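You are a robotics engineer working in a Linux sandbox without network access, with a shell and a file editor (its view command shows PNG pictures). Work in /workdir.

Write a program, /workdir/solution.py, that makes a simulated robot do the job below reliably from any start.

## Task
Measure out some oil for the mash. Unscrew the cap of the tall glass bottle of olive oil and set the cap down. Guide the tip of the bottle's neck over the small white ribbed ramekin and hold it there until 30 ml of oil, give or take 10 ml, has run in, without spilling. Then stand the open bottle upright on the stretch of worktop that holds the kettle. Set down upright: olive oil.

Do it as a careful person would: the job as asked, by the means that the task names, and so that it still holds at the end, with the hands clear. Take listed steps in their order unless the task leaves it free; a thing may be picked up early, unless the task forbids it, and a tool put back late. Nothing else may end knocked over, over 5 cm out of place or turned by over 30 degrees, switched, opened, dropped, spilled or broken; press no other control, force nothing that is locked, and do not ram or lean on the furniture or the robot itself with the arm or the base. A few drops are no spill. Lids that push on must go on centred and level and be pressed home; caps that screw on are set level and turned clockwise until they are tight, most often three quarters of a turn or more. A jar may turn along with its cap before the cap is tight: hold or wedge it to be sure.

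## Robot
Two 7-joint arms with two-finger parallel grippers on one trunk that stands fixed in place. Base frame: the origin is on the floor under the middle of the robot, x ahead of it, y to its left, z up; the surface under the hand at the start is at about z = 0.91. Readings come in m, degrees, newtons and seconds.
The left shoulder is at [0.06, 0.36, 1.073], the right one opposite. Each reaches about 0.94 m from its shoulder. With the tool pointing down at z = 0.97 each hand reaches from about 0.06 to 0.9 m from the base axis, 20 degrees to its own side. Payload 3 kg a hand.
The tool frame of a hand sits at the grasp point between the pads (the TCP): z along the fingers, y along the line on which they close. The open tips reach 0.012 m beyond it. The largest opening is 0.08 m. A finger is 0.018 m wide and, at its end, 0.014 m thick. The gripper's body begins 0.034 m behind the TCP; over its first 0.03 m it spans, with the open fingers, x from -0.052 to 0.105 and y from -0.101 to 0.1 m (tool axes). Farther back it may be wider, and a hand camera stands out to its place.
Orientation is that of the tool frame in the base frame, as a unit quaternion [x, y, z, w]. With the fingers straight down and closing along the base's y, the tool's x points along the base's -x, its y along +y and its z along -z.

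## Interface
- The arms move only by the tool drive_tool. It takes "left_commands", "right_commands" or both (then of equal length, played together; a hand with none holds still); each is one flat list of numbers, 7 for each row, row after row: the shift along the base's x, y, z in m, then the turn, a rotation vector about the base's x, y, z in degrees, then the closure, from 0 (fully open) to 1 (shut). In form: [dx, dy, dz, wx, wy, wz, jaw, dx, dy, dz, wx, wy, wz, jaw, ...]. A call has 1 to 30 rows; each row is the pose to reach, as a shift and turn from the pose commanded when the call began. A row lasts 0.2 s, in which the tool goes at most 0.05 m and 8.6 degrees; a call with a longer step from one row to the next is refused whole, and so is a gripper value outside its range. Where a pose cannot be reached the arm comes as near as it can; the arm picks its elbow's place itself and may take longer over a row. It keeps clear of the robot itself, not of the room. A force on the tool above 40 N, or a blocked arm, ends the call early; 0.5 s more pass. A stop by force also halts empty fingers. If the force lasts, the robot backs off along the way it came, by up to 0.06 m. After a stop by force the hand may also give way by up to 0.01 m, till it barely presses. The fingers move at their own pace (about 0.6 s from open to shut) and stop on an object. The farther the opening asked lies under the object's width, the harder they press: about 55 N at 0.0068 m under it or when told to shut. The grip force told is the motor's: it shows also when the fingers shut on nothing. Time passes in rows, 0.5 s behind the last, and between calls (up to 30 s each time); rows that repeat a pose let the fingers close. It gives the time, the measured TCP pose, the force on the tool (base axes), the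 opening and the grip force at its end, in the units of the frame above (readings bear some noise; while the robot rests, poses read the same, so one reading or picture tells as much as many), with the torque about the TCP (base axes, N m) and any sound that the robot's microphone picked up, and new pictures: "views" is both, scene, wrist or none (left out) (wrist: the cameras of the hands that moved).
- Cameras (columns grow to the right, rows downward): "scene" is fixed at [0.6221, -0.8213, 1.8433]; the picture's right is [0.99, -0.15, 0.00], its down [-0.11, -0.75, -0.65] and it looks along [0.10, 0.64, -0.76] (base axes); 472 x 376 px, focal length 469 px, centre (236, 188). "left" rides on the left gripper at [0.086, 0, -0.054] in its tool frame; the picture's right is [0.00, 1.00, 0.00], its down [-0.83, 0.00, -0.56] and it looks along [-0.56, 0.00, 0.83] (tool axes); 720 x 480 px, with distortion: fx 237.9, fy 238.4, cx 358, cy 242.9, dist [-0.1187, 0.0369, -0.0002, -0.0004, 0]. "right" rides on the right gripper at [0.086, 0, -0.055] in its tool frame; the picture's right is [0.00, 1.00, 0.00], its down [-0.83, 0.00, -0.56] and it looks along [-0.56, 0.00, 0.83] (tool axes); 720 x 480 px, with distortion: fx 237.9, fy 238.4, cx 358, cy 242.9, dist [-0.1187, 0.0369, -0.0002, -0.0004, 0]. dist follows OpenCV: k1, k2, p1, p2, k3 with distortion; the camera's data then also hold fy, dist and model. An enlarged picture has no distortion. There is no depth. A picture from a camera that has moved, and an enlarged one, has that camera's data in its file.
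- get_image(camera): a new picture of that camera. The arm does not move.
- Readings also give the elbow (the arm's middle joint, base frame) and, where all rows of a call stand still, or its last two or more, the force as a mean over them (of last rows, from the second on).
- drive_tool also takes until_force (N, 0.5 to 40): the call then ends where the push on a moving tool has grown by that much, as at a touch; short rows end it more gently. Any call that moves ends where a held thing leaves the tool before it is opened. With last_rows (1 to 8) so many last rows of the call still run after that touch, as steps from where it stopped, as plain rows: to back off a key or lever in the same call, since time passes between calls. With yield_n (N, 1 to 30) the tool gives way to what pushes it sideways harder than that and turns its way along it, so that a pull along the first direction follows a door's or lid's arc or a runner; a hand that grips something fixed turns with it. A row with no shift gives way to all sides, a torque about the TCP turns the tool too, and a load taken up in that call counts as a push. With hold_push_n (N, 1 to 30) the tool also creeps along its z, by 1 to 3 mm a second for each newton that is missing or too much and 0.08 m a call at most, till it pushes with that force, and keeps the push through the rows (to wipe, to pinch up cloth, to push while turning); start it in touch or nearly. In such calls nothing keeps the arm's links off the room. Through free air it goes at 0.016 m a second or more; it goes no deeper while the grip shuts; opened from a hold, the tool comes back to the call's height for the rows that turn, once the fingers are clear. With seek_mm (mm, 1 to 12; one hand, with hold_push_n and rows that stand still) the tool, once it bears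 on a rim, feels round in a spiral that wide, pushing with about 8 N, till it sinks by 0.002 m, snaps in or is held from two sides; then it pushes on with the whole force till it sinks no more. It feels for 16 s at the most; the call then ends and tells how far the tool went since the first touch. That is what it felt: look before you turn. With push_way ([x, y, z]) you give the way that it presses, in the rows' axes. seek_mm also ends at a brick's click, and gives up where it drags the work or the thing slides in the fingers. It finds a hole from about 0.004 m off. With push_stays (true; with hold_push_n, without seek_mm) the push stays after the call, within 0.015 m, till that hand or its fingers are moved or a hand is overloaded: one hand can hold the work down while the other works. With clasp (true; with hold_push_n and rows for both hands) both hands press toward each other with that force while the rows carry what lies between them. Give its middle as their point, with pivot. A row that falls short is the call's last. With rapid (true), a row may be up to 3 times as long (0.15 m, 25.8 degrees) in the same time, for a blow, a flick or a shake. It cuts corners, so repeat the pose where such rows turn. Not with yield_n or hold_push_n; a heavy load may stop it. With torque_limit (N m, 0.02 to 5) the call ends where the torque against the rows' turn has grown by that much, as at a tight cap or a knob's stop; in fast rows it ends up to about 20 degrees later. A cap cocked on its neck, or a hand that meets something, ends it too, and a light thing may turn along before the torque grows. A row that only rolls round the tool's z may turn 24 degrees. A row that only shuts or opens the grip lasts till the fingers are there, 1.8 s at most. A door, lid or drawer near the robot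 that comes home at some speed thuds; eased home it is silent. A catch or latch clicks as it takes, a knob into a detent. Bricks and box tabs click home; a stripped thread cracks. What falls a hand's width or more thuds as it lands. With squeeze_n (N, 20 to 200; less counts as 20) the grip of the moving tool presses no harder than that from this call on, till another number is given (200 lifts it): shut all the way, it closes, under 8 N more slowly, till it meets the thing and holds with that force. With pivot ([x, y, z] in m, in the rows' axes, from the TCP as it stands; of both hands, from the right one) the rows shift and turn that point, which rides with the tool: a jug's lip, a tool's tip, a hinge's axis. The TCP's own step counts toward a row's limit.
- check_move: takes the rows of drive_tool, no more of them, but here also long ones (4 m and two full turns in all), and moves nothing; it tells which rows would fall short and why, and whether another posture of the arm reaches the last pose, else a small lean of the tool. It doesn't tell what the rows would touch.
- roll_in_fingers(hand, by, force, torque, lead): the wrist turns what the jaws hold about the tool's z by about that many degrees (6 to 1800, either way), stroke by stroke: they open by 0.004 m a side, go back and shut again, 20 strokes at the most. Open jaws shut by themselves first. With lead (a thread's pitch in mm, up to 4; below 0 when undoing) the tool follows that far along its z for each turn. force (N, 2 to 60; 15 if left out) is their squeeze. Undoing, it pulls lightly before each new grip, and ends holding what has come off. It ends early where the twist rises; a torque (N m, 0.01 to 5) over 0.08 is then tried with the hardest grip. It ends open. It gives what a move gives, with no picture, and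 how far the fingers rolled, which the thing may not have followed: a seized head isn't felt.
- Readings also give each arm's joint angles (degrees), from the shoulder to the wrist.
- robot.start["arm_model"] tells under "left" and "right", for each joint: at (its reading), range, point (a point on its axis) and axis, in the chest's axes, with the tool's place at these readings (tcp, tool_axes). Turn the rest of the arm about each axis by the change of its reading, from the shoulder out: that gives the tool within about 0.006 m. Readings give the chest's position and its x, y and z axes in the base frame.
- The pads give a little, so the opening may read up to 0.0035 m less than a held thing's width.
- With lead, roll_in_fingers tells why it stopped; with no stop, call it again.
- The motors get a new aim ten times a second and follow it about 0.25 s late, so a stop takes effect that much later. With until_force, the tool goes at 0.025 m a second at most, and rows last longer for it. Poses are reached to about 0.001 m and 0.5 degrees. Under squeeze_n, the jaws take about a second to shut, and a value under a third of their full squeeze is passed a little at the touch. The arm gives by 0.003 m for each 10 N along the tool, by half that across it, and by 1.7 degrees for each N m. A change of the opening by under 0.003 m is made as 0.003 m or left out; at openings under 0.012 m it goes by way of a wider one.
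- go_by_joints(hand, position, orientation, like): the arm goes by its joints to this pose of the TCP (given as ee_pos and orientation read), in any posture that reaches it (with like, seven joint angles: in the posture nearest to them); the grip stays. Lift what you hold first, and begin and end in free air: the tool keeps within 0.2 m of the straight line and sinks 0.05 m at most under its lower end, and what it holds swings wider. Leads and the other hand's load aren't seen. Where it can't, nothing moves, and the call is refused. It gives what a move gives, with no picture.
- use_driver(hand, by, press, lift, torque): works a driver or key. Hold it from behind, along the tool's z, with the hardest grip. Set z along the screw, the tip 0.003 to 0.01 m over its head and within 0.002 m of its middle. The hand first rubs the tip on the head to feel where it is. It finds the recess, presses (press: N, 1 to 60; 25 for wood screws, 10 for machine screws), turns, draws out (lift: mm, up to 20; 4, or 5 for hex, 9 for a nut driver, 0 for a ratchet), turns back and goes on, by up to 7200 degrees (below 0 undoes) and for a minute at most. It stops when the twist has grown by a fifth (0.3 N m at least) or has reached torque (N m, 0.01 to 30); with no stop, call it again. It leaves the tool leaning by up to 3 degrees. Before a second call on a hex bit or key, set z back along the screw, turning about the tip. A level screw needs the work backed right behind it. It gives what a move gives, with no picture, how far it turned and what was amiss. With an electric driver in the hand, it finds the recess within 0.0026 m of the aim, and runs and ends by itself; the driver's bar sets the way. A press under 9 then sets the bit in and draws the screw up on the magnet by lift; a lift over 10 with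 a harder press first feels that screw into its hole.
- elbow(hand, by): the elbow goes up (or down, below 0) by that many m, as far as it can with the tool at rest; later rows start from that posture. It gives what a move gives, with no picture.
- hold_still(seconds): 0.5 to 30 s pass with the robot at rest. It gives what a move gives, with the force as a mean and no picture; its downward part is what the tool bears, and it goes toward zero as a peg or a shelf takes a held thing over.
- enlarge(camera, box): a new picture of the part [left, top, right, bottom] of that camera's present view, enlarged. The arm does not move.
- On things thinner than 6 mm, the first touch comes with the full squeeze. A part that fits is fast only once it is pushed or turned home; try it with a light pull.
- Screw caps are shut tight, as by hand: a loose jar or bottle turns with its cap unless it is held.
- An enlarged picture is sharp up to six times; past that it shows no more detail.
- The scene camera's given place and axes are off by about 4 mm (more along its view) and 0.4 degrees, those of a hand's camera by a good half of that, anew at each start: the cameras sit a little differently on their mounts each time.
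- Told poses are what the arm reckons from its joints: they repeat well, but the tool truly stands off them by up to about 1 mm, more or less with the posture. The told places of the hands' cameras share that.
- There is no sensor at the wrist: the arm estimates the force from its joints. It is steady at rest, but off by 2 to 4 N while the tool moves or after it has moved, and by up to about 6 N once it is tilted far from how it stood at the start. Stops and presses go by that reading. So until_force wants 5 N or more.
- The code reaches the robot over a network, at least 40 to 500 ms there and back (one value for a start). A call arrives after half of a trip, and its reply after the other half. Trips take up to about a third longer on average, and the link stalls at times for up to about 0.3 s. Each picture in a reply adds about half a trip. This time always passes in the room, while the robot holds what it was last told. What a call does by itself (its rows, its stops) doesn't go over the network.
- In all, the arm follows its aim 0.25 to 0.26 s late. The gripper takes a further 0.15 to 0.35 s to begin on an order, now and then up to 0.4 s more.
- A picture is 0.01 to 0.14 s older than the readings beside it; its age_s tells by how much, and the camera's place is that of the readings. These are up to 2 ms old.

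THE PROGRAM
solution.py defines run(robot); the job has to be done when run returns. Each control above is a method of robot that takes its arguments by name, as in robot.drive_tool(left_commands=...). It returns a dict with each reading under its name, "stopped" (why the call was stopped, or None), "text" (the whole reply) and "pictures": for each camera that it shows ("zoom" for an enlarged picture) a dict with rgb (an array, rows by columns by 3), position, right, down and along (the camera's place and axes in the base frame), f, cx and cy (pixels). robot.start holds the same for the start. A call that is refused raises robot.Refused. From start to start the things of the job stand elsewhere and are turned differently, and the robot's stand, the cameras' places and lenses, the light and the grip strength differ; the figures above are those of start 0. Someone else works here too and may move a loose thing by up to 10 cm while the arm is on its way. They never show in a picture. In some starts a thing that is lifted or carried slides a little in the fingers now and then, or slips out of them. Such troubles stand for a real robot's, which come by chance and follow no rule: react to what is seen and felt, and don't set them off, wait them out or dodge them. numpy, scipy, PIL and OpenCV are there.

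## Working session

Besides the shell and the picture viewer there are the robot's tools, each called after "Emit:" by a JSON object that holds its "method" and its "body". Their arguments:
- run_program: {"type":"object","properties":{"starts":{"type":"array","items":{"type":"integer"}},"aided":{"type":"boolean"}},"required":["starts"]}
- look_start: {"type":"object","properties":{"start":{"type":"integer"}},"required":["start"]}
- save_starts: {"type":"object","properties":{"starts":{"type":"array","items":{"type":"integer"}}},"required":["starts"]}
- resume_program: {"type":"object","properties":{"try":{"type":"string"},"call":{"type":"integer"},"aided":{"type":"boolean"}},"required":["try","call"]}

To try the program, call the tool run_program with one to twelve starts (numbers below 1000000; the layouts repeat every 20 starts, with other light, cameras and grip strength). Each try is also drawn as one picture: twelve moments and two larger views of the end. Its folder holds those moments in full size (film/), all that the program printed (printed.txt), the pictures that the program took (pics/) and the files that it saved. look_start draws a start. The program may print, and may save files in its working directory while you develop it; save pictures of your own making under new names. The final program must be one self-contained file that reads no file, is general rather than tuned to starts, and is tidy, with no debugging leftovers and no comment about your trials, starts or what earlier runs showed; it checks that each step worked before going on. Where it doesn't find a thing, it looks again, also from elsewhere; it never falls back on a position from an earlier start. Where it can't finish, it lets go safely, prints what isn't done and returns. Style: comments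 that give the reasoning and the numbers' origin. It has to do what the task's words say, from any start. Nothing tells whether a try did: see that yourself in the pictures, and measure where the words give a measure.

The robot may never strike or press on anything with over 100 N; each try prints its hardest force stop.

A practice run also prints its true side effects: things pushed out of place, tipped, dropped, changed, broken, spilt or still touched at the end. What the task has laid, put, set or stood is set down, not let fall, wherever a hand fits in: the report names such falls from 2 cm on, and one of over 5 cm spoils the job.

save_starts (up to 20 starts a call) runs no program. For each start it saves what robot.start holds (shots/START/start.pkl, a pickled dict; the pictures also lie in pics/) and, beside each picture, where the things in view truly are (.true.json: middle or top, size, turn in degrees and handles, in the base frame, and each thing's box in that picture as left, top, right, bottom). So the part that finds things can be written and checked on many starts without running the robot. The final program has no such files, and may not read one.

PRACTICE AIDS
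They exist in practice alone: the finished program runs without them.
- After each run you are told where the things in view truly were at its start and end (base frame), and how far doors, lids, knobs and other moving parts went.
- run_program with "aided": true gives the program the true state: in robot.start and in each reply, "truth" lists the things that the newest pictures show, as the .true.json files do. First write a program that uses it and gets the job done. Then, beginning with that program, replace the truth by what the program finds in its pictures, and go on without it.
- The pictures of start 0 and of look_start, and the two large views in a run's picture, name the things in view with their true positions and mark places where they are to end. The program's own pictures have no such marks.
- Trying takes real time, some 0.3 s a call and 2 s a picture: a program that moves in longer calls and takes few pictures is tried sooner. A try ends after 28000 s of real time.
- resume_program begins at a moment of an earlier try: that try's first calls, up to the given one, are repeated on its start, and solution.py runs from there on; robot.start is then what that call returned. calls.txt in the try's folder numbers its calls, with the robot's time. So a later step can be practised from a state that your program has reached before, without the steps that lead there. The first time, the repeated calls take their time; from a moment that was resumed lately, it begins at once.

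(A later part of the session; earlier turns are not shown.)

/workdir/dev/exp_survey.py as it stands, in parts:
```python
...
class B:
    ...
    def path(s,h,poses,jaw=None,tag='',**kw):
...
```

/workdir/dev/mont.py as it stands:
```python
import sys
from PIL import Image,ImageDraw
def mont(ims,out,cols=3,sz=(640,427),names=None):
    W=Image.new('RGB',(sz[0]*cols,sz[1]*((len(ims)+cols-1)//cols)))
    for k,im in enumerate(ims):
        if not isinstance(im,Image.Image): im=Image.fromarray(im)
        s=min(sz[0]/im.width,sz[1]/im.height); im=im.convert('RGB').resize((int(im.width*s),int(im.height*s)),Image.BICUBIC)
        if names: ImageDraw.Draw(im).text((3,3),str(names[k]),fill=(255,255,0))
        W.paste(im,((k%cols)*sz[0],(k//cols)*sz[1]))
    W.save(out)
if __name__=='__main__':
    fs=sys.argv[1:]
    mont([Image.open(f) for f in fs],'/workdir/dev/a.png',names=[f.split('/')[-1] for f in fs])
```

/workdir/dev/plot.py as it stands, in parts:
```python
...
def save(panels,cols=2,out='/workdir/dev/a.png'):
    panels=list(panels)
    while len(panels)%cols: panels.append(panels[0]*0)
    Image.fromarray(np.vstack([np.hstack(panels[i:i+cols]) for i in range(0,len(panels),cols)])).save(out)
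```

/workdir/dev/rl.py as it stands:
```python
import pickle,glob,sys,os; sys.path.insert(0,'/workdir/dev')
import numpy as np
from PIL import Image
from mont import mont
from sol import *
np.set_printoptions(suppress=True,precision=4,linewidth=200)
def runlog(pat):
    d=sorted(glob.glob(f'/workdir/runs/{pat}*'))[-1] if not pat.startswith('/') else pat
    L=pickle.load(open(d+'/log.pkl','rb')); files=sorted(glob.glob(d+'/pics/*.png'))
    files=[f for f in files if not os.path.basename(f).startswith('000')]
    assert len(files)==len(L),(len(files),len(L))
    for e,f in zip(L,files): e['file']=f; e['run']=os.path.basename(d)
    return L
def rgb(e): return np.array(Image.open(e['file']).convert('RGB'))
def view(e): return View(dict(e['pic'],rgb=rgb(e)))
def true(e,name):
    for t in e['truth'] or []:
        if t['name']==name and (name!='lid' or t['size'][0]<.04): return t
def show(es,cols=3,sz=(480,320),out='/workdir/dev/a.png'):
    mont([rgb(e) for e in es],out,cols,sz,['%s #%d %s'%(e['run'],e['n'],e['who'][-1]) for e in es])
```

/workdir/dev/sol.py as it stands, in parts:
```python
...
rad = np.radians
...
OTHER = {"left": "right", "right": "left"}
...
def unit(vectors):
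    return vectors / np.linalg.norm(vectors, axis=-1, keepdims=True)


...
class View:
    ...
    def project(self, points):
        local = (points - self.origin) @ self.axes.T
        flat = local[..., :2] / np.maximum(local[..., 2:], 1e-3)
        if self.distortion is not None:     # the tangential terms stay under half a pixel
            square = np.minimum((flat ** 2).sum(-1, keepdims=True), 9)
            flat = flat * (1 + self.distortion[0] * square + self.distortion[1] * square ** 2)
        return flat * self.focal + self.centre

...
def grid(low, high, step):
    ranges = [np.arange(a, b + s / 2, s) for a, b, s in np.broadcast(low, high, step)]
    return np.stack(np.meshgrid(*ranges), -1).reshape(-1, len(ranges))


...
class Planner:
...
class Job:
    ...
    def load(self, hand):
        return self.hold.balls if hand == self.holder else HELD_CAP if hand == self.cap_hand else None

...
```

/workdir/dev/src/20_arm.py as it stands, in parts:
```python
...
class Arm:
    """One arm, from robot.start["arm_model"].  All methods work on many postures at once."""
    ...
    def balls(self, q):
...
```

View /workdir/dev/b.png

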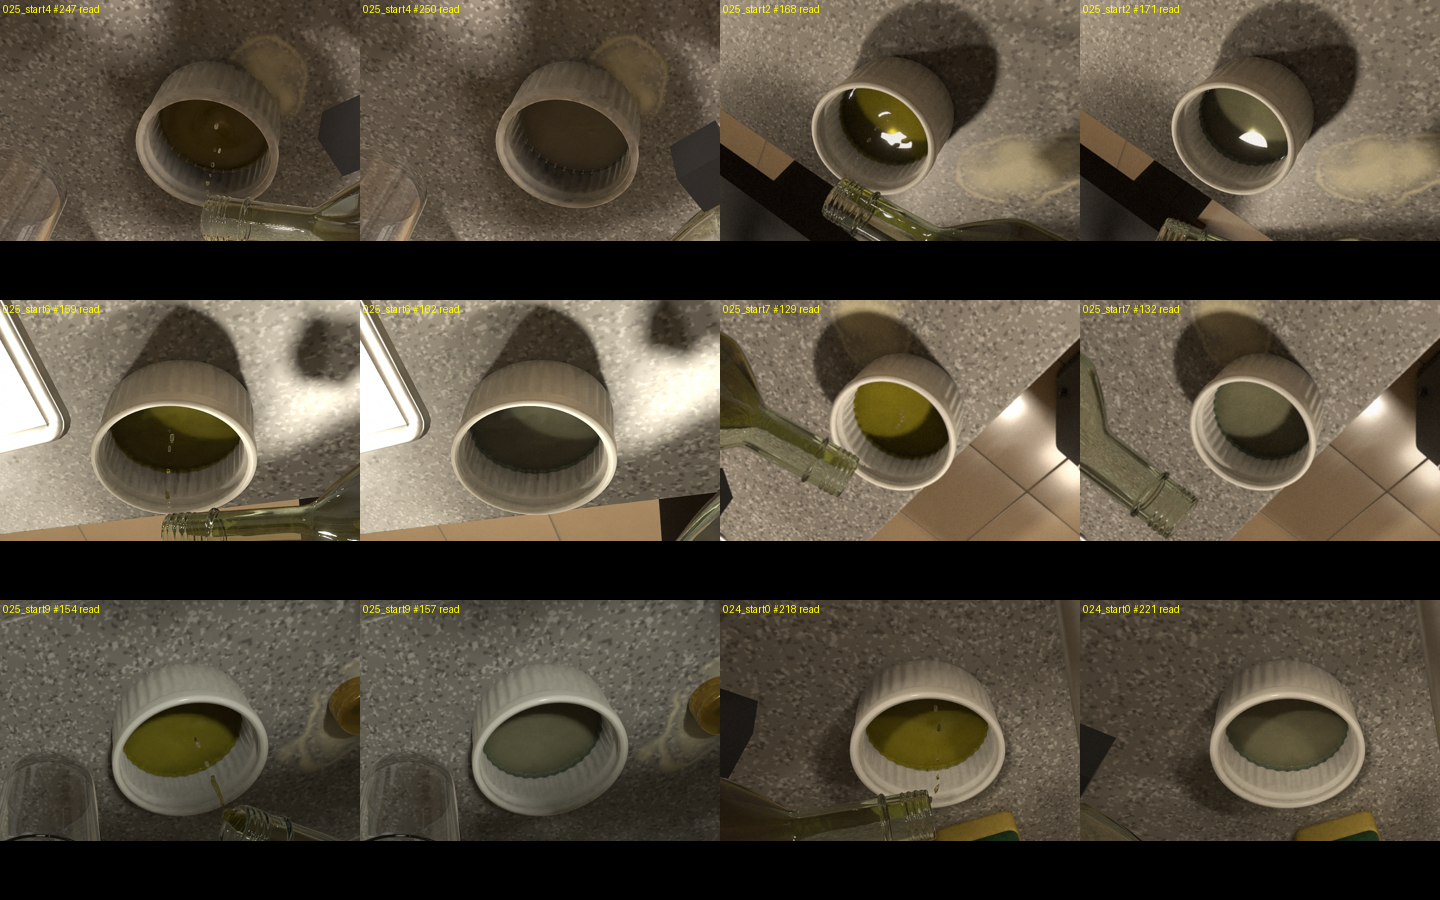

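View /workdir/dev/a.png

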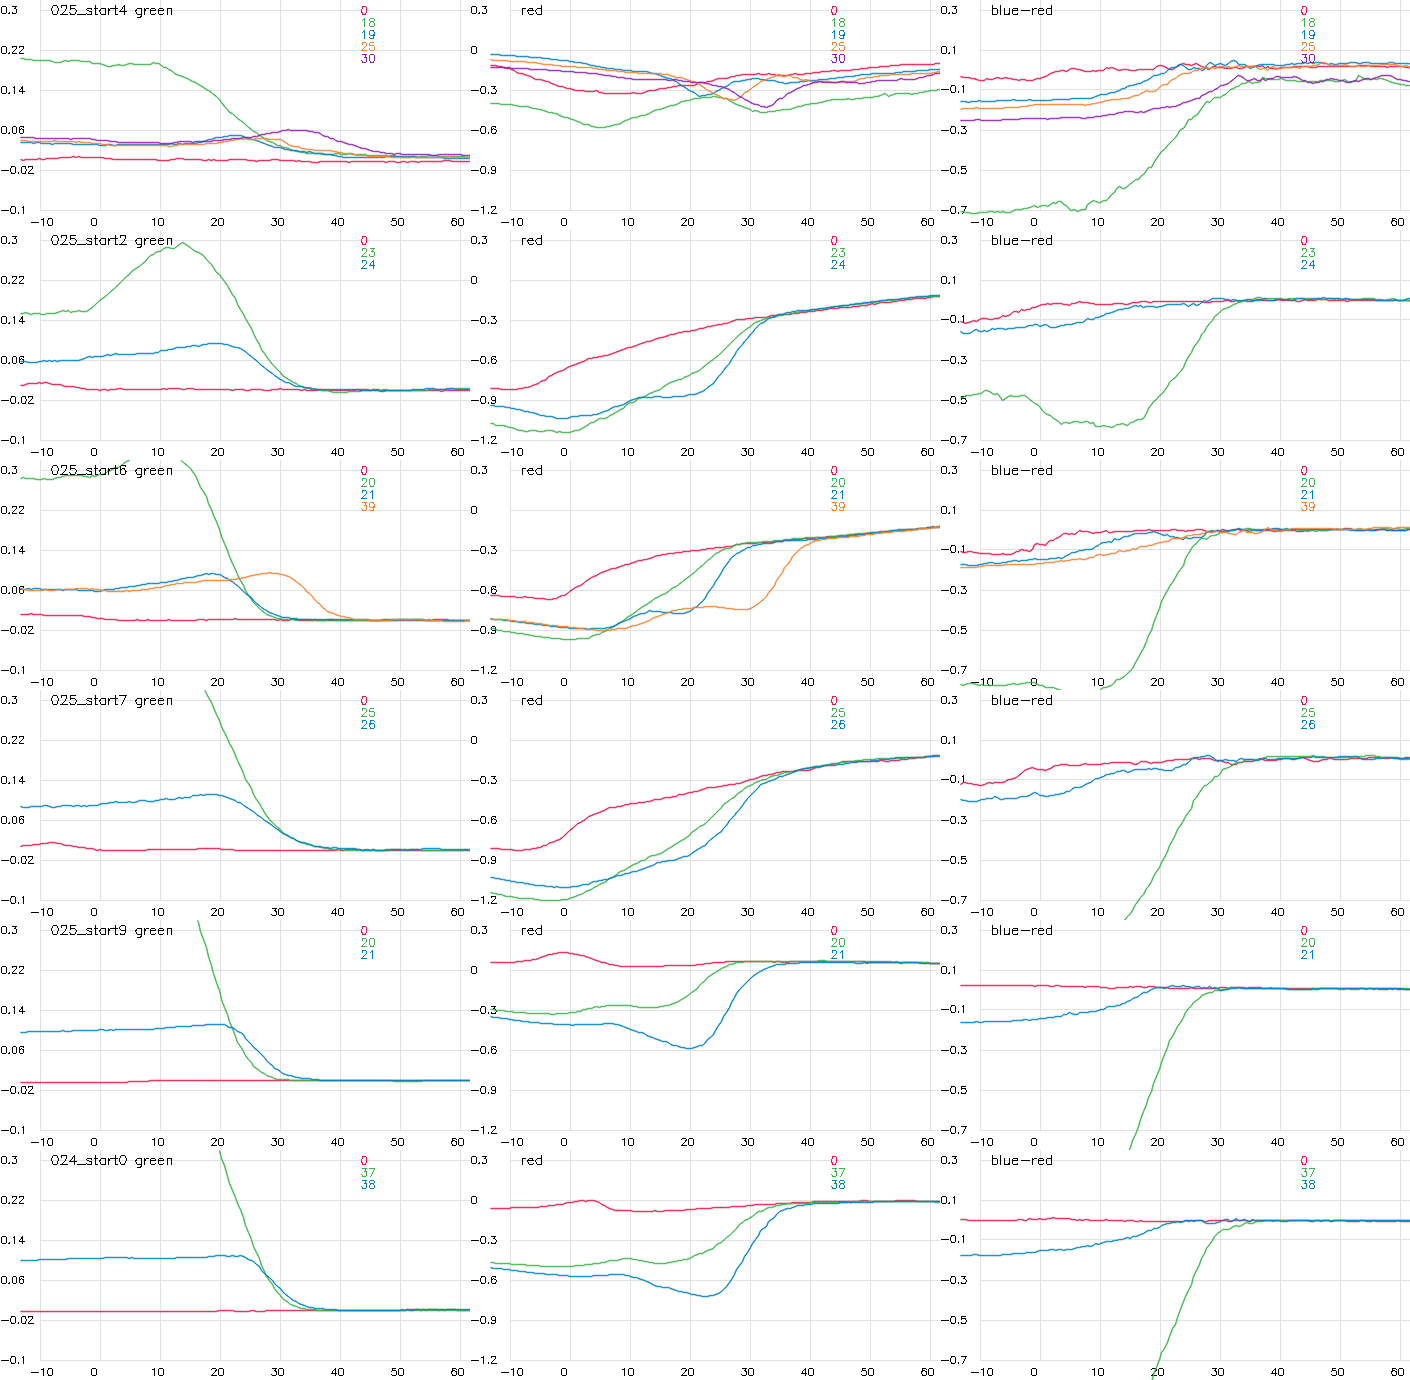

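```bash
cd /workdir; for d in runs/02[3-5]*; do echo == $d; grep -B3 -h "DEV oil" <(grep -E "DEV (t|oil) " $d/log.txt) | cut -c5-80 | head -12; done 2>/dev/null | head -90
```

```text
== runs/023_start5
== runs/024_start0
t 181.3 tilt 80.0 79.90 oil 0.0 rate 0.0 lead 0.0
oil 0.0

t 192.6 tilt 80.0 79.65 oil 0.0 rate 0.0 lead 2.6
t 194.7 tilt 81.5 81.16 oil 0.0 rate 0.0 lead 2.4
t 196.9 tilt 83.0 82.48 oil 0.0 rate 0.0 lead 2.6
oil 0.0
t 207.3 tilt 81.5 81.73 oil 0.0 rate 0.0 lead 0.0
t 209.8 tilt 83.0 82.94 oil 0.0 rate 0.0 lead 2.6
t 211.9 tilt 84.5 84.55 oil 0.0 rate 0.0 lead 2.4
oil 0.0

== runs/024_start3
t 141.6 tilt 94.4 94.18 oil 24.7 rate 2.5 lead 1.5
t 142.7 tilt 94.4 94.18 oil 25.2 rate 0.8 lead 1.3
t 143.9 tilt 94.4 94.18 oil 27.4 rate 1.8 lead 1.5
oil 25.6
== runs/025_start2
t 248.7 tilt 93.8 94.06 oil 25.2 rate 1.5 lead 2.1
t 250.5 tilt 93.8 94.06 oil 26.1 rate 1.0 lead 2.1
t 252.3 tilt 93.8 94.06 oil 29.2 rate 1.1 lead 2.1
oil 27.4
== runs/025_start4
t 266.5 tilt 92.6 92.68 oil 20.3 rate 2.5 lead 1.7
t 268.0 tilt 92.6 92.68 oil 24.7 rate 2.4 lead 1.8
t 269.5 tilt 92.6 92.68 oil 26.5 rate 2.1 lead 1.8
oil 0.0

t 280.4 tilt 92.3 92.02 oil 0.0 rate 0.0 lead 2.6
t 282.5 tilt 92.9 92.94 oil 0.0 rate 0.0 lead 2.5
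t 284.7 tilt 93.5 93.42 oil 30.5 rate 13.9 lead 2.6
oil 0.0

t 293.7 tilt 92.6 92.54 oil 0.0 rate 0.0 lead 2.6
t 295.8 tilt 93.2 92.83 oil 0.0 rate 0.0 lead 2.5
== runs/025_start6
t 225.2 tilt 94.4 94.53 oil 13.3 rate 2.0 lead 1.9
t 226.7 tilt 94.4 94.36 oil 19.4 rate 2.4 lead 1.8
t 228.3 tilt 94.4 94.36 oil 25.2 rate 3.8 lead 1.9
oil 24.7

t 257.9 tilt 94.9 94.59 oil 25.2 rate 0.1 lead 1.9
t 259.6 tilt 95.4 95.27 oil 25.2 rate 0.0 lead 2.0
t 261.1 tilt 95.4 95.27 oil 32.3 rate 2.2 lead 1.8
oil 35.3
== runs/025_start7
t 162.8 tilt 93.8 94.23 oil 26.5 rate 1.0 lead 1.8
t 164.4 tilt 93.8 94.23 oil 27.8 rate 0.7 lead 1.9
t 165.9 tilt 93.8 94.23 oil 29.2 rate 0.9 lead 1.8
oil 28.3
== runs/025_start8
t 113.7 tilt 80.0 80.13 oil 0.0 rate 0.0 lead 0.0
oil 0.0
t 121.6 tilt 78.5 78.06 oil 0.0 rate 0.0 lead 0.0
oil 0.0
t 131.2 tilt 77.0 76.76 oil 0.0 rate 0.0 lead 0.0
t 133.1 tilt 78.5 78.14 oil 0.0 rate 0.0 lead 2.2
t 134.9 tilt 80.0 79.86 oil 0.0 rate 0.0 lead 2.1
oil 0.0
t 144.1 tilt 78.5 78.77 oil 0.0 rate 0.0 lead 0.0
oil 0.0
t 153.7 tilt 77.0 76.92 oil 0.0 rate 0.0 lead 0.0
t 155.7 tilt 78.5 78.70 oil 0.0 rate 0.0 lead 2.3
== runs/025_start9
t 205.2 tilt 95.0 95.22 oil 12.3 rate 2.9 lead 2.4
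t 206.8 tilt 95.0 95.22 oil 18.6 rate 3.3 lead 1.9
t 208.4 tilt 95.0 95.22 oil 24.3 rate 3.8 lead 1.9
oil 26.5
```

```bash
cd /workdir; grep -h -E "REFUSED|leant" runs/025*/log.txt | cut -c1-330 | head -30; grep -n -B2 -A4 REFUSED runs/025_start6/log.txt | cut -c1-220 | head -50
```

```text
#14 REFUSED go_by_joints it found no way there; nothing moved
#16 REFUSED go_by_joints it found no way there; nothing moved
#72 130.2 set_cap_down/travel/hop go_by l [0.7644, 0.0628, 0.9791] F[-0.2, -0.2, 0.9] gap 0.0316 q[34, 48, -18, 61, 14, 73, 70] dq 0.7 TEXT the left forearm leant on something, up to 12 N
#73 131.7 set_cap_down drive l [0.7658, 0.0626, 0.948] F[-1.3, -0.2, 1.2] gap 0.0316 q[34, 49, -18, 65, 15, 67, 70] TEXT the left forearm leant on something, up to 32 N | hardest press of base, trunk or arm so far: 31 N
#76 134.2 cameras_on/travel/hop go_by l [0.785, 0.1371, 1.1446] F[1.5, -2.2, 0.7] gap 0.0316 q[36, 23, -24, 89, 26, 41, 55] dq 1.1 TEXT the left forearm leant on something, up to 32 N | hardest press of base, trunk or arm so far: 32 N
#94 REFUSED go_by_joints it found no way there; nothing moved
#96 REFUSED go_by_joints it found no way there; nothing moved
#100 REFUSED go_by_joints it found no way there; nothing moved
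#101 REFUSED go_by_joints it found no way there; nothing moved
#102 REFUSED go_by_joints it found no way there; nothing moved
#107 REFUSED go_by_joints it found no way there; nothing moved
#108 REFUSED go_by_joints it found no way there; nothing moved
#109 REFUSED go_by_joints it found no way there; nothing moved
#112 REFUSED go_by_joints it found no way there; nothing moved
#113 REFUSED go_by_joints it found no way there; nothing moved
#115 REFUSED go_by_joints it found no way there; nothing moved
#119 REFUSED go_by_joints it found no way there; nothing moved
#120 REFUSED go_by_joints it found no way there; nothing moved
#122 REFUSED go_by_joints it found no way there; nothing moved
#125 REFUSED go_by_joints it found no way there; nothing moved
#126 REFUSED go_by_joints it found no way there; nothing moved
#129 REFUSED go_by_joints it found no way there; nothing moved
#130 REFUSED go_by_joints it found no way there; nothing moved
#131 REFUSED go_by_joints it found no way there; nothing moved
#134 REFUSED go_by_joints it found no way there; nothing moved
#135 REFUSED go_by_joints it found no way there; nothing moved
#136 REFUSED go_by_joints it found no way there; nothing moved
#139 REFUSED go_by_joints it found no way there; nothing moved
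#140 REFUSED go_by_joints it found no way there; nothing moved
#141 REFUSED go_by_joints it found no way there; nothing moved
385-DEV stood [ 0.5642 -0.0762] [-0.001  0.   ] 0.41
386-#215 292.6 park/travel/hop go_by l [0.3886, -0.1188, 1.2939] F[0.6, 0.7, 3.5] gap 0.0801 q[62, -7, 12, 118, -90, 79, -28] dq 4.8
387:#216 REFUSED go_by_joints it found no way there; nothing moved
388-#217 294.0 travel/hop/hop go_by l [0.3001, -0.1016, 1.4061] F[0.7, 0.4, 2.1] gap 0.0801 q[59, -17, 21, 111, -76, 81, -26] dq 0.2
389:#218 REFUSED go_by_joints it found no way there; nothing moved
390-#219 295.5 hop/hop/hop go_by l [0.2456, -0.0861, 1.4541] F[0.1, 1.0, 2.9] gap 0.0801 q[57, -22, 26, 108, -69, 81, -25] dq 0.8
391:#220 REFUSED go_by_joints it found no way there; nothing moved
392-While clearing away: the left arm's way was refused: it found no way there; nothing moved.
393-Done: 35 ml of oil are in the ramekin, and the open bottle stands on the worktop.
```

```bash
cd /workdir; ls dev
```

```text
a.png
b.png
build.sh
common.py
e1.py
e2.py
e3.py
e4.py
e5.py
ed.py
exp_base.py
exp_survey.py
gb.py
kin.py
lay.py
m_left0.png
m_left1.png
m_left2.png
m_left3.png
m_right0.png
m_right1.png
m_right2.png
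m_right3.png
m_scene0.png
m_scene1.png
mont.py
ov.py
plot.py
rl.py
shim.py
sol.py
src
src_ctx4
study.py
sum.py
t2.py
t3.py
tg.py
tp.py
tv.py
```

```bash
cd /workdir; for r in 025_start2 025_start4; do echo $r; grep -E "^#" runs/$r/log.txt | grep -B2 -A2 REFUSED | cut -c1-170 | head -36; done; ls runs/025_start4 runs/025_start4/film; sed -n 92,103p runs/025_start4/calls.txt | cut -c1-400
```

```text
025_start2
#12 17.9 grip/travel/hop go_by r [0.6992, -0.2636, 1.3115] F[-1.4, 1.7, -0.3] gap 0.0800 q[25, 20, 2, 73, -68, 103, -33] dq 1.6
#13  grip/travel/confirm_bottle enlar scene
#14 REFUSED go_by_joints it found no way there; nothing moved
#15 20.2 travel/hop/hop go_by r [0.7269, -0.2098, 1.3061] F[0.0, 2.7, -1.8] gap 0.0800 q[31, 28, 1, 72, -85, 103, -43] dq 0.3
#16 REFUSED go_by_joints it found no way there; nothing moved
#17 21.9 hop/hop/hop go_by r [0.7363, -0.1727, 1.3026] F[-1.5, 2.2, -0.6] gap 0.0800 q[34, 32, -1, 70, -93, 104, -48] dq 1.0
#18 23.1 hop/hop/hop go_by r [0.741, -0.1315, 1.2991] F[-0.8, 2.2, -1.1] gap 0.0800 q[38, 35, -3, 70, -100, 104, -54] dq 2.5
025_start4
#92 161.8 pour/travel/hop go_by l [0.8593, 0.0966, 1.0989] F[1.0, -1.8, 1.5] gap 0.0797 q[15, 45, 8, 57, -18, 54, 96] dq 1.7 TEXT hardest press of base, trunk or arm so f
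#93 164.4 pour/travel/hop go_by l [0.5757, -0.1424, 1.3556] F[0.2, -1.4, 0.8] gap 0.0797 q[22, 29, 39, 48, -21, 84, 75] dq 0.6 TEXT hardest press of base, trunk or arm so
#94 REFUSED go_by_joints it found no way there; nothing moved
#95 165.6 travel/hop/hop go_by l [0.563, -0.1623, 1.2442] F[-0.3, -1.1, 2.0] gap 0.0797 q[26, 32, 36, 56, -25, 86, 78] dq 0.8 TEXT hardest press of base, trunk or arm so 
#96 REFUSED go_by_joints it found no way there; nothing moved
#97  take_stock/locate_ramekin enlar left
#98  take_stock/locate_ramekin enlar left
#99 169.4 pour/travel/hop go_by l [0.5287, -0.1759, 1.1767] F[-0.2, -1.2, 0.7] gap 0.0797 q[42, 30, 12, 62, -9, 86, 62] dq 0.3 TEXT hardest press of base, trunk or arm so
#100 REFUSED go_by_joints it found no way there; nothing moved
#101 REFUSED go_by_joints it found no way there; nothing moved
#102 REFUSED go_by_joints it found no way there; nothing moved
#103  take_stock/locate_ramekin enlar left
#104  take_stock/locate_ramekin enlar left
#105 173.4 pour/travel/hop go_by l [0.6481, -0.0715, 1.282] F[0.2, -2.2, 0.8] gap 0.0797 q[24, 31, 26, 51, -24, 86, 80] dq 0.4 cpu 1.6 TEXT hardest press of base, trunk o
#106 175.1 pour/travel/hop go_by l [0.589, -0.1788, 1.1987] F[0.5, -2.2, 2.3] gap 0.0797 q[23, 43, 52, 52, -50, 89, 79] dq 0.9 TEXT hardest press of base, trunk or arm so
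#107 REFUSED go_by_joints it found no way there; nothing moved
#108 REFUSED go_by_joints it found no way there; nothing moved
#109 REFUSED go_by_joints it found no way there; nothing moved
#110  take_stock/locate_ramekin enlar left
#111  take_stock/locate_ramekin enlar left
#112 REFUSED go_by_joints it found no way there; nothing moved
#113 REFUSED go_by_joints it found no way there; nothing moved
#114 178.8 hop/hop/hop go_by l [0.572, -0.1749, 1.1992] F[0.4, -2.1, 0.4] gap 0.0797 q[26, 43, 50, 50, -51, 95, 77] dq 0.8 cpu 1.3 TEXT hardest press of base, trunk or ar
#115 REFUSED go_by_joints it found no way there; nothing moved
#116  take_stock/locate_ramekin enlar left
#117  take_stock/locate_ramekin enlar left
#118 182.3 pour/travel/hop go_by l [0.4982, -0.2157, 1.2767] F[-0.6, -2.8, 0.5] gap 0.0797 q[35, 31, 34, 53, -25, 86, 79] dq 0.8 cpu 1.3 TEXT hardest press of base, trunk
#119 REFUSED go_by_joints it found no way there; nothing moved
#120 REFUSED go_by_joints it found no way there; nothing moved
#121 183.7 hop/hop/hop go_by l [0.4989, -0.2205, 1.2471] F[0.7, 0.3, 1.7] gap 0.0797 q[37, 29, 27, 58, -19, 83, 79] dq 0.8 TEXT hardest press of base, trunk or arm so far
#122 REFUSED go_by_joints it found no way there; nothing moved
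#123  take_stock/locate_ramekin enlar left
#124  take_stock/locate_ramekin enlar left
#125 REFUSED go_by_joints it found no way there; nothing moved
#126 REFUSED go_by_joints it found no way there; nothing moved
#127  take_stock/locate_ramekin enlar left cpu 1.3
runs/025_start4:
calls.txt
film
film.png
log.pkl
log.txt
pics
printed.txt
solution.py

runs/025_start4/film:
00_0s.png
01_28s.png
02_48s.png
03_69s.png
04_129s.png
05_153s.png
06_190s.png
07_223s.png
08_276s.png
09_343s.png
10_402s.png
11_472s.png
92 161.8 s go_by_joints
93 164.4 s go_by_joints
94 165.6 s go_by_joints
95 165.9 s enlarge
96 166.2 s enlarge
97 169.4 s go_by_joints
98 170.1 s enlarge
99 170.4 s enlarge
100 173.4 s go_by_joints
101 175.1 s go_by_joints
102 175.8 s enlarge
103 176.1 s enlarge
```

```bash
cd /workdir; cat > /tmp/r.py <<'E'
import sys; sys.path.insert(0,'dev')
from rl import *
import pickle,re
def arms(i):
    st=pickle.load(open(f'shots/{i}/start.pkl','rb')); return Planner(st)
def lastq(run,n):
    q={}
    for l in open(f'runs/{run}/log.txt'):
        m=re.match(r'#(\d+) .* ([lr]) \[.* q(\[[^\]]*\])',l)
        if m and int(m[1])<=n: q[m[2]]=np.array(eval(m[3]),float)
    return q
for run,i,n,hand,targets in [('025_start4',4,95,'left',[[22,29,39,48,-21,84,75],[26,32,36,56,-25,86,78],[30,35,33,64,-29,88,81],[42,30,12,62,-9,86,62],[23,43,52,52,-50,89,79],[26,43,50,50,-51,95,77],[37,29,27,58,-19,83,79],[39,27,20,63,-13,80,79]]),
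   ('025_start2',2,12,'right',[[25,20,2,73,-68,103,-33],[31,28,1,72,-85,103,-43],[34,32,-1,70,-93,104,-48],[38,35,-3,70,-100,104,-54]]),
   ('025_start6',6,215,'left',[[62,-7,12,118,-90,79,-28],[59,-17,21,111,-76,81,-26],[57,-22,26,108,-69,81,-25],[55,-27,31,105,-62,81,-24]])]:
    P=arms(i); q=lastq(run,n); o=OTHER[hand]
    oq=rad(q.get(o[0])) if o[0] in q else None
    print(run,q)
    ob=P.arms[o].balls(oq)
    for t in targets:
        b=P.arms[hand].balls(rad(t)); R=Arm.RADII
        d=np.linalg.norm(b[:,None]-ob,axis=-1)-R[:,None]-R
        k=np.unravel_index(d.argmin(),d.shape)
        s=np.linalg.norm(b[:17,None]-b[-14:],axis=-1)-R[:17,None]-R[-14:]
        print(t,'gap %.3f'%d.min(),k,b[k[0]],'self %.3f'%s.min(),'flange',b[22],'minx',b[:30][b[:30,0].argmin()])
E
python3 /tmp/r.py
```

```text
025_start4 {'l': array([ 26.,  32.,  36.,  56., -25.,  86.,  78.]), 'r': array([ 50.,  31.,   2., 103., -87.,  95., -46.])}
[22, 29, 39, 48, -21, 84, 75] gap 0.110 (np.int64(25), np.int64(28)) [0.3332 0.0321 1.4673] self 0.156 flange [ 0.4684 -0.0172  1.5099] minx [0.1945 0.2077 1.3335]
[26, 32, 36, 56, -25, 86, 78] gap 0.039 (np.int64(24), np.int64(28)) [ 0.3643 -0.0649  1.4108] self 0.151 flange [ 0.4726 -0.0732  1.429 ] minx [0.1999 0.1927 1.3211]
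[30, 35, 33, 64, -29, 88, 81] gap -0.023 (np.int64(25), np.int64(28)) [ 0.3337 -0.0443  1.3377] self 0.146 flange [ 0.4637 -0.1193  1.3422] minx [0.2032 0.1769 1.3077]
[42, 30, 12, 62, -9, 86, 62] gap -0.006 (np.int64(25), np.int64(28)) [ 0.3206 -0.0487  1.378 ] self 0.162 flange [ 0.4591 -0.1065  1.3787] minx [0.1784 0.1644 1.3114]
[23, 43, 52, 52, -50, 89, 79] gap 0.004 (np.int64(25), np.int64(27)) [ 0.3602 -0.0284  1.3466] self 0.146 flange [ 0.4832 -0.1058  1.3841] minx [0.2285 0.1843 1.2962]
[26, 43, 50, 50, -51, 95, 77] gap -0.004 (np.int64(25), np.int64(28)) [ 0.3507 -0.0384  1.3471] self 0.139 flange [ 0.4717 -0.1167  1.3889] minx [0.2215 0.1751 1.294 ]
[37, 29, 27, 58, -19, 83, 79] gap 0.016 (np.int64(24), np.int64(28)) [ 0.3078 -0.0982  1.4151] self 0.154 flange [ 0.4154 -0.115   1.4311] minx [0.1684 0.1755 1.3247]
[39, 27, 20, 63, -13, 80, 79] gap 0.007 (np.int64(24), np.int64(28)) [ 0.3183 -0.0961  1.4025] self 0.158 flange [ 0.4275 -0.108   1.4102] minx [0.1659 0.1774 1.3271]
025_start2 {'l': array([ 24.,   1.,   4.,  68.,  -6., 100.,  27.]), 'r': array([ 25.,  20.,   2.,  73., -68., 103., -33.])}
[25, 20, 2, 73, -68, 103, -33] gap 0.091 (np.int64(21), np.int64(4)) [ 0.6514 -0.0518  1.4042] self 0.133 flange [ 0.5732 -0.1042  1.4042] minx [ 0.2497 -0.3233  1.3413]
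[31, 28, 1, 72, -85, 103, -43] gap 0.083 (np.int64(22), np.int64(0)) [ 0.5822 -0.0375  1.328 ] self 0.124 flange [ 0.5822 -0.0375  1.328 ] minx [ 0.2754 -0.2871  1.313 ]
[34, 32, -1, 70, -93, 104, -48] gap 0.088 (np.int64(22), np.int64(0)) [ 0.5865 -0.0135  1.2983] self 0.119 flange [ 0.5865 -0.0135  1.2983] minx [ 0.2851 -0.2701  1.2978]
[38, 35, -3, 70, -100, 104, -54] gap 0.099 (np.int64(22), np.int64(0)) [0.5783 0.0174 1.2653] self 0.116 flange [0.5783 0.0174 1.2653] minx [ 0.2878 -0.2507  1.2862]
025_start6 {'l': array([ 62.,  -7.,  12., 118., -90.,  79., -28.]), 'r': array([  6., -10.,   4.,  81.,  -1.,  97.,   9.])}
[62, -7, 12, 118, -90, 79, -28] gap 0.085 (np.int64(21), np.int64(30)) [ 0.1475 -0.1425  1.305 ] self 0.169 flange [ 0.1733 -0.0573  1.335 ] minx [0.0165 0.3012 1.3954]
[59, -17, 21, 111, -76, 81, -26] gap 0.059 (np.int64(12), np.int64(25)) [ 0.2562 -0.1409  1.4839] self 0.169 flange [ 0.0933 -0.0231  1.4458] minx [-0.0236  0.3513  1.3926]
[57, -22, 26, 108, -69, 81, -25] gap 0.082 (np.int64(12), np.int64(25)) [ 0.2032 -0.1164  1.5357] self 0.169 flange [0.0445 0.0028 1.4882] minx [-0.0459  0.3743  1.3857]
[55, -27, 31, 105, -62, 81, -24] gap 0.125 (np.int64(2), np.int64(25)) [ 0.1948 -0.0882  1.537 ] self 0.168 flange [-0.0095  0.0328  1.5219] minx [-0.069   0.3956  1.3751]
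```

View /workdir/runs/025_start4/film/06_190s.png

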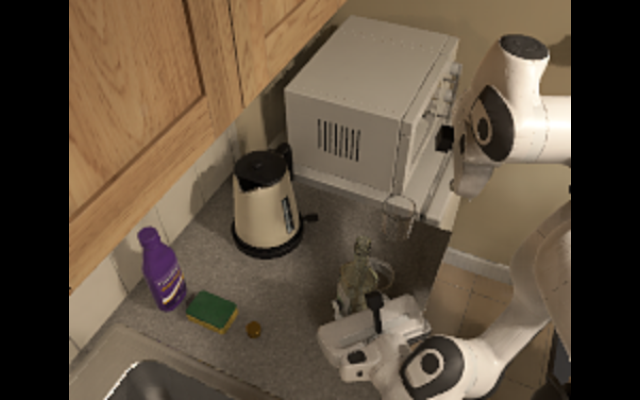

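```bash
cd /workdir; cat > /tmp/r.py <<'E'
import sys; sys.path.insert(0,'dev')
from rl import *
c=[]
for d in sorted(glob.glob('runs/0[12]*')):
    if not os.path.exists(d+'/log.pkl'): continue
    try: L=runlog('/workdir/'+d)
    except Exception as e: continue
    for e in L:
        if e['kind'] in('left','right'):
            p=np.array(e['pic']['position']); a=np.array(e['pic']['along']); to=unit(np.array([0,0,1.3])-p)
            c.append((a@to,e))
c.sort(key=lambda x:-x[0]); out=[]; seen=set()
for s,e in c:
    if e['run'] not in seen: seen.add(e['run']); out.append(e); print(round(s,2),e['run'],e['n'])
    if len(out)==4: break
show(out,2,(720,480))
E
python3 /tmp/r.py
```

```text
0.32 024_start3 117
0.22 025_start7 20
0.06 025_start6 29
-0.09 025_start8 75
```

View /workdir/dev/a.png

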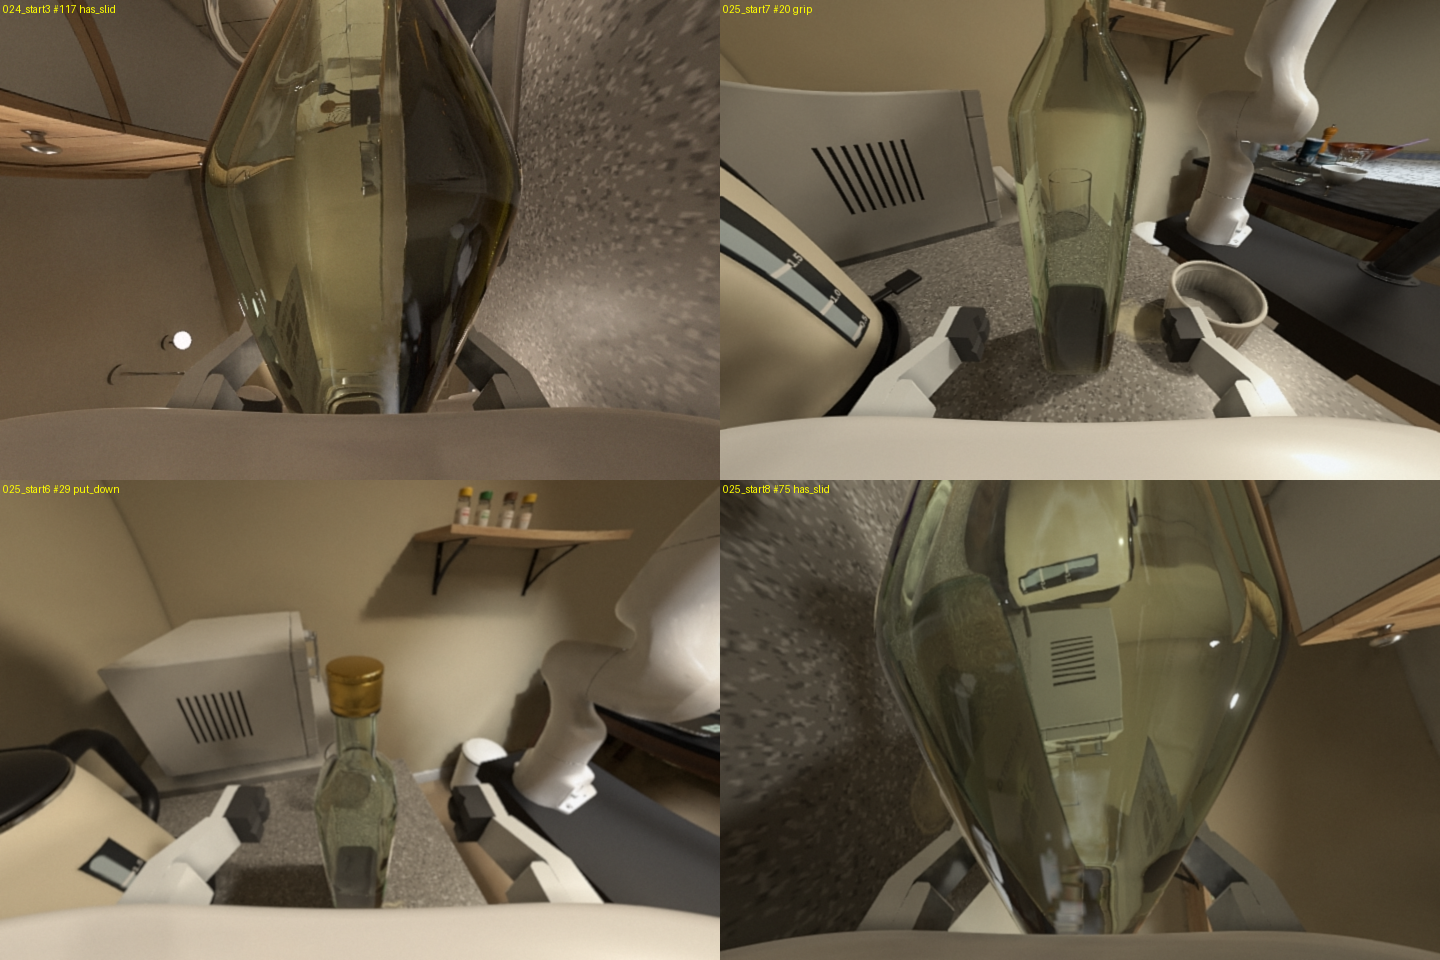

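```bash
cd /workdir; cat > /tmp/r.py <<'E'
import sys; sys.path.insert(0,'dev')
from rl import *
e=[e for e in runlog('025_start7') if e['n']==20][0]; v=view(e)
def hit(px,z):
    g=grid([-.4,-.6],[.4,.6],.004); P=np.column_stack([g,np.full(len(g),z)]); return P[np.linalg.norm(v.project(P)-px,axis=1).argmin()]
for px in [(668,272),(640,268),(697,280),(500,240),(440,222),(470,250),(719,410),(600,345)]: print(px,hit(px,.74))
im=cv2.resize(rgb(e)[130:420,420:720],None,fx=3,fy=3,interpolation=cv2.INTER_CUBIC); im=(255*(im/255)**.5).astype(np.uint8)
Image.fromarray(im).save('dev/a.png')
E
python3 /tmp/r.py
```

```text
(668, 272) [-0.172 -0.004  0.74 ]
(640, 268) [-0.132 -0.04   0.74 ]
(697, 280) [-0.18   0.032  0.74 ]
(500, 240) [ 0.08  -0.316  0.74 ]
(440, 222) [ 0.16  -0.488  0.74 ]
(470, 250) [ 0.204 -0.332  0.74 ]
(719, 410) [0.22  0.096 0.74 ]
(600, 345) [ 0.232 -0.008  0.74 ]
```

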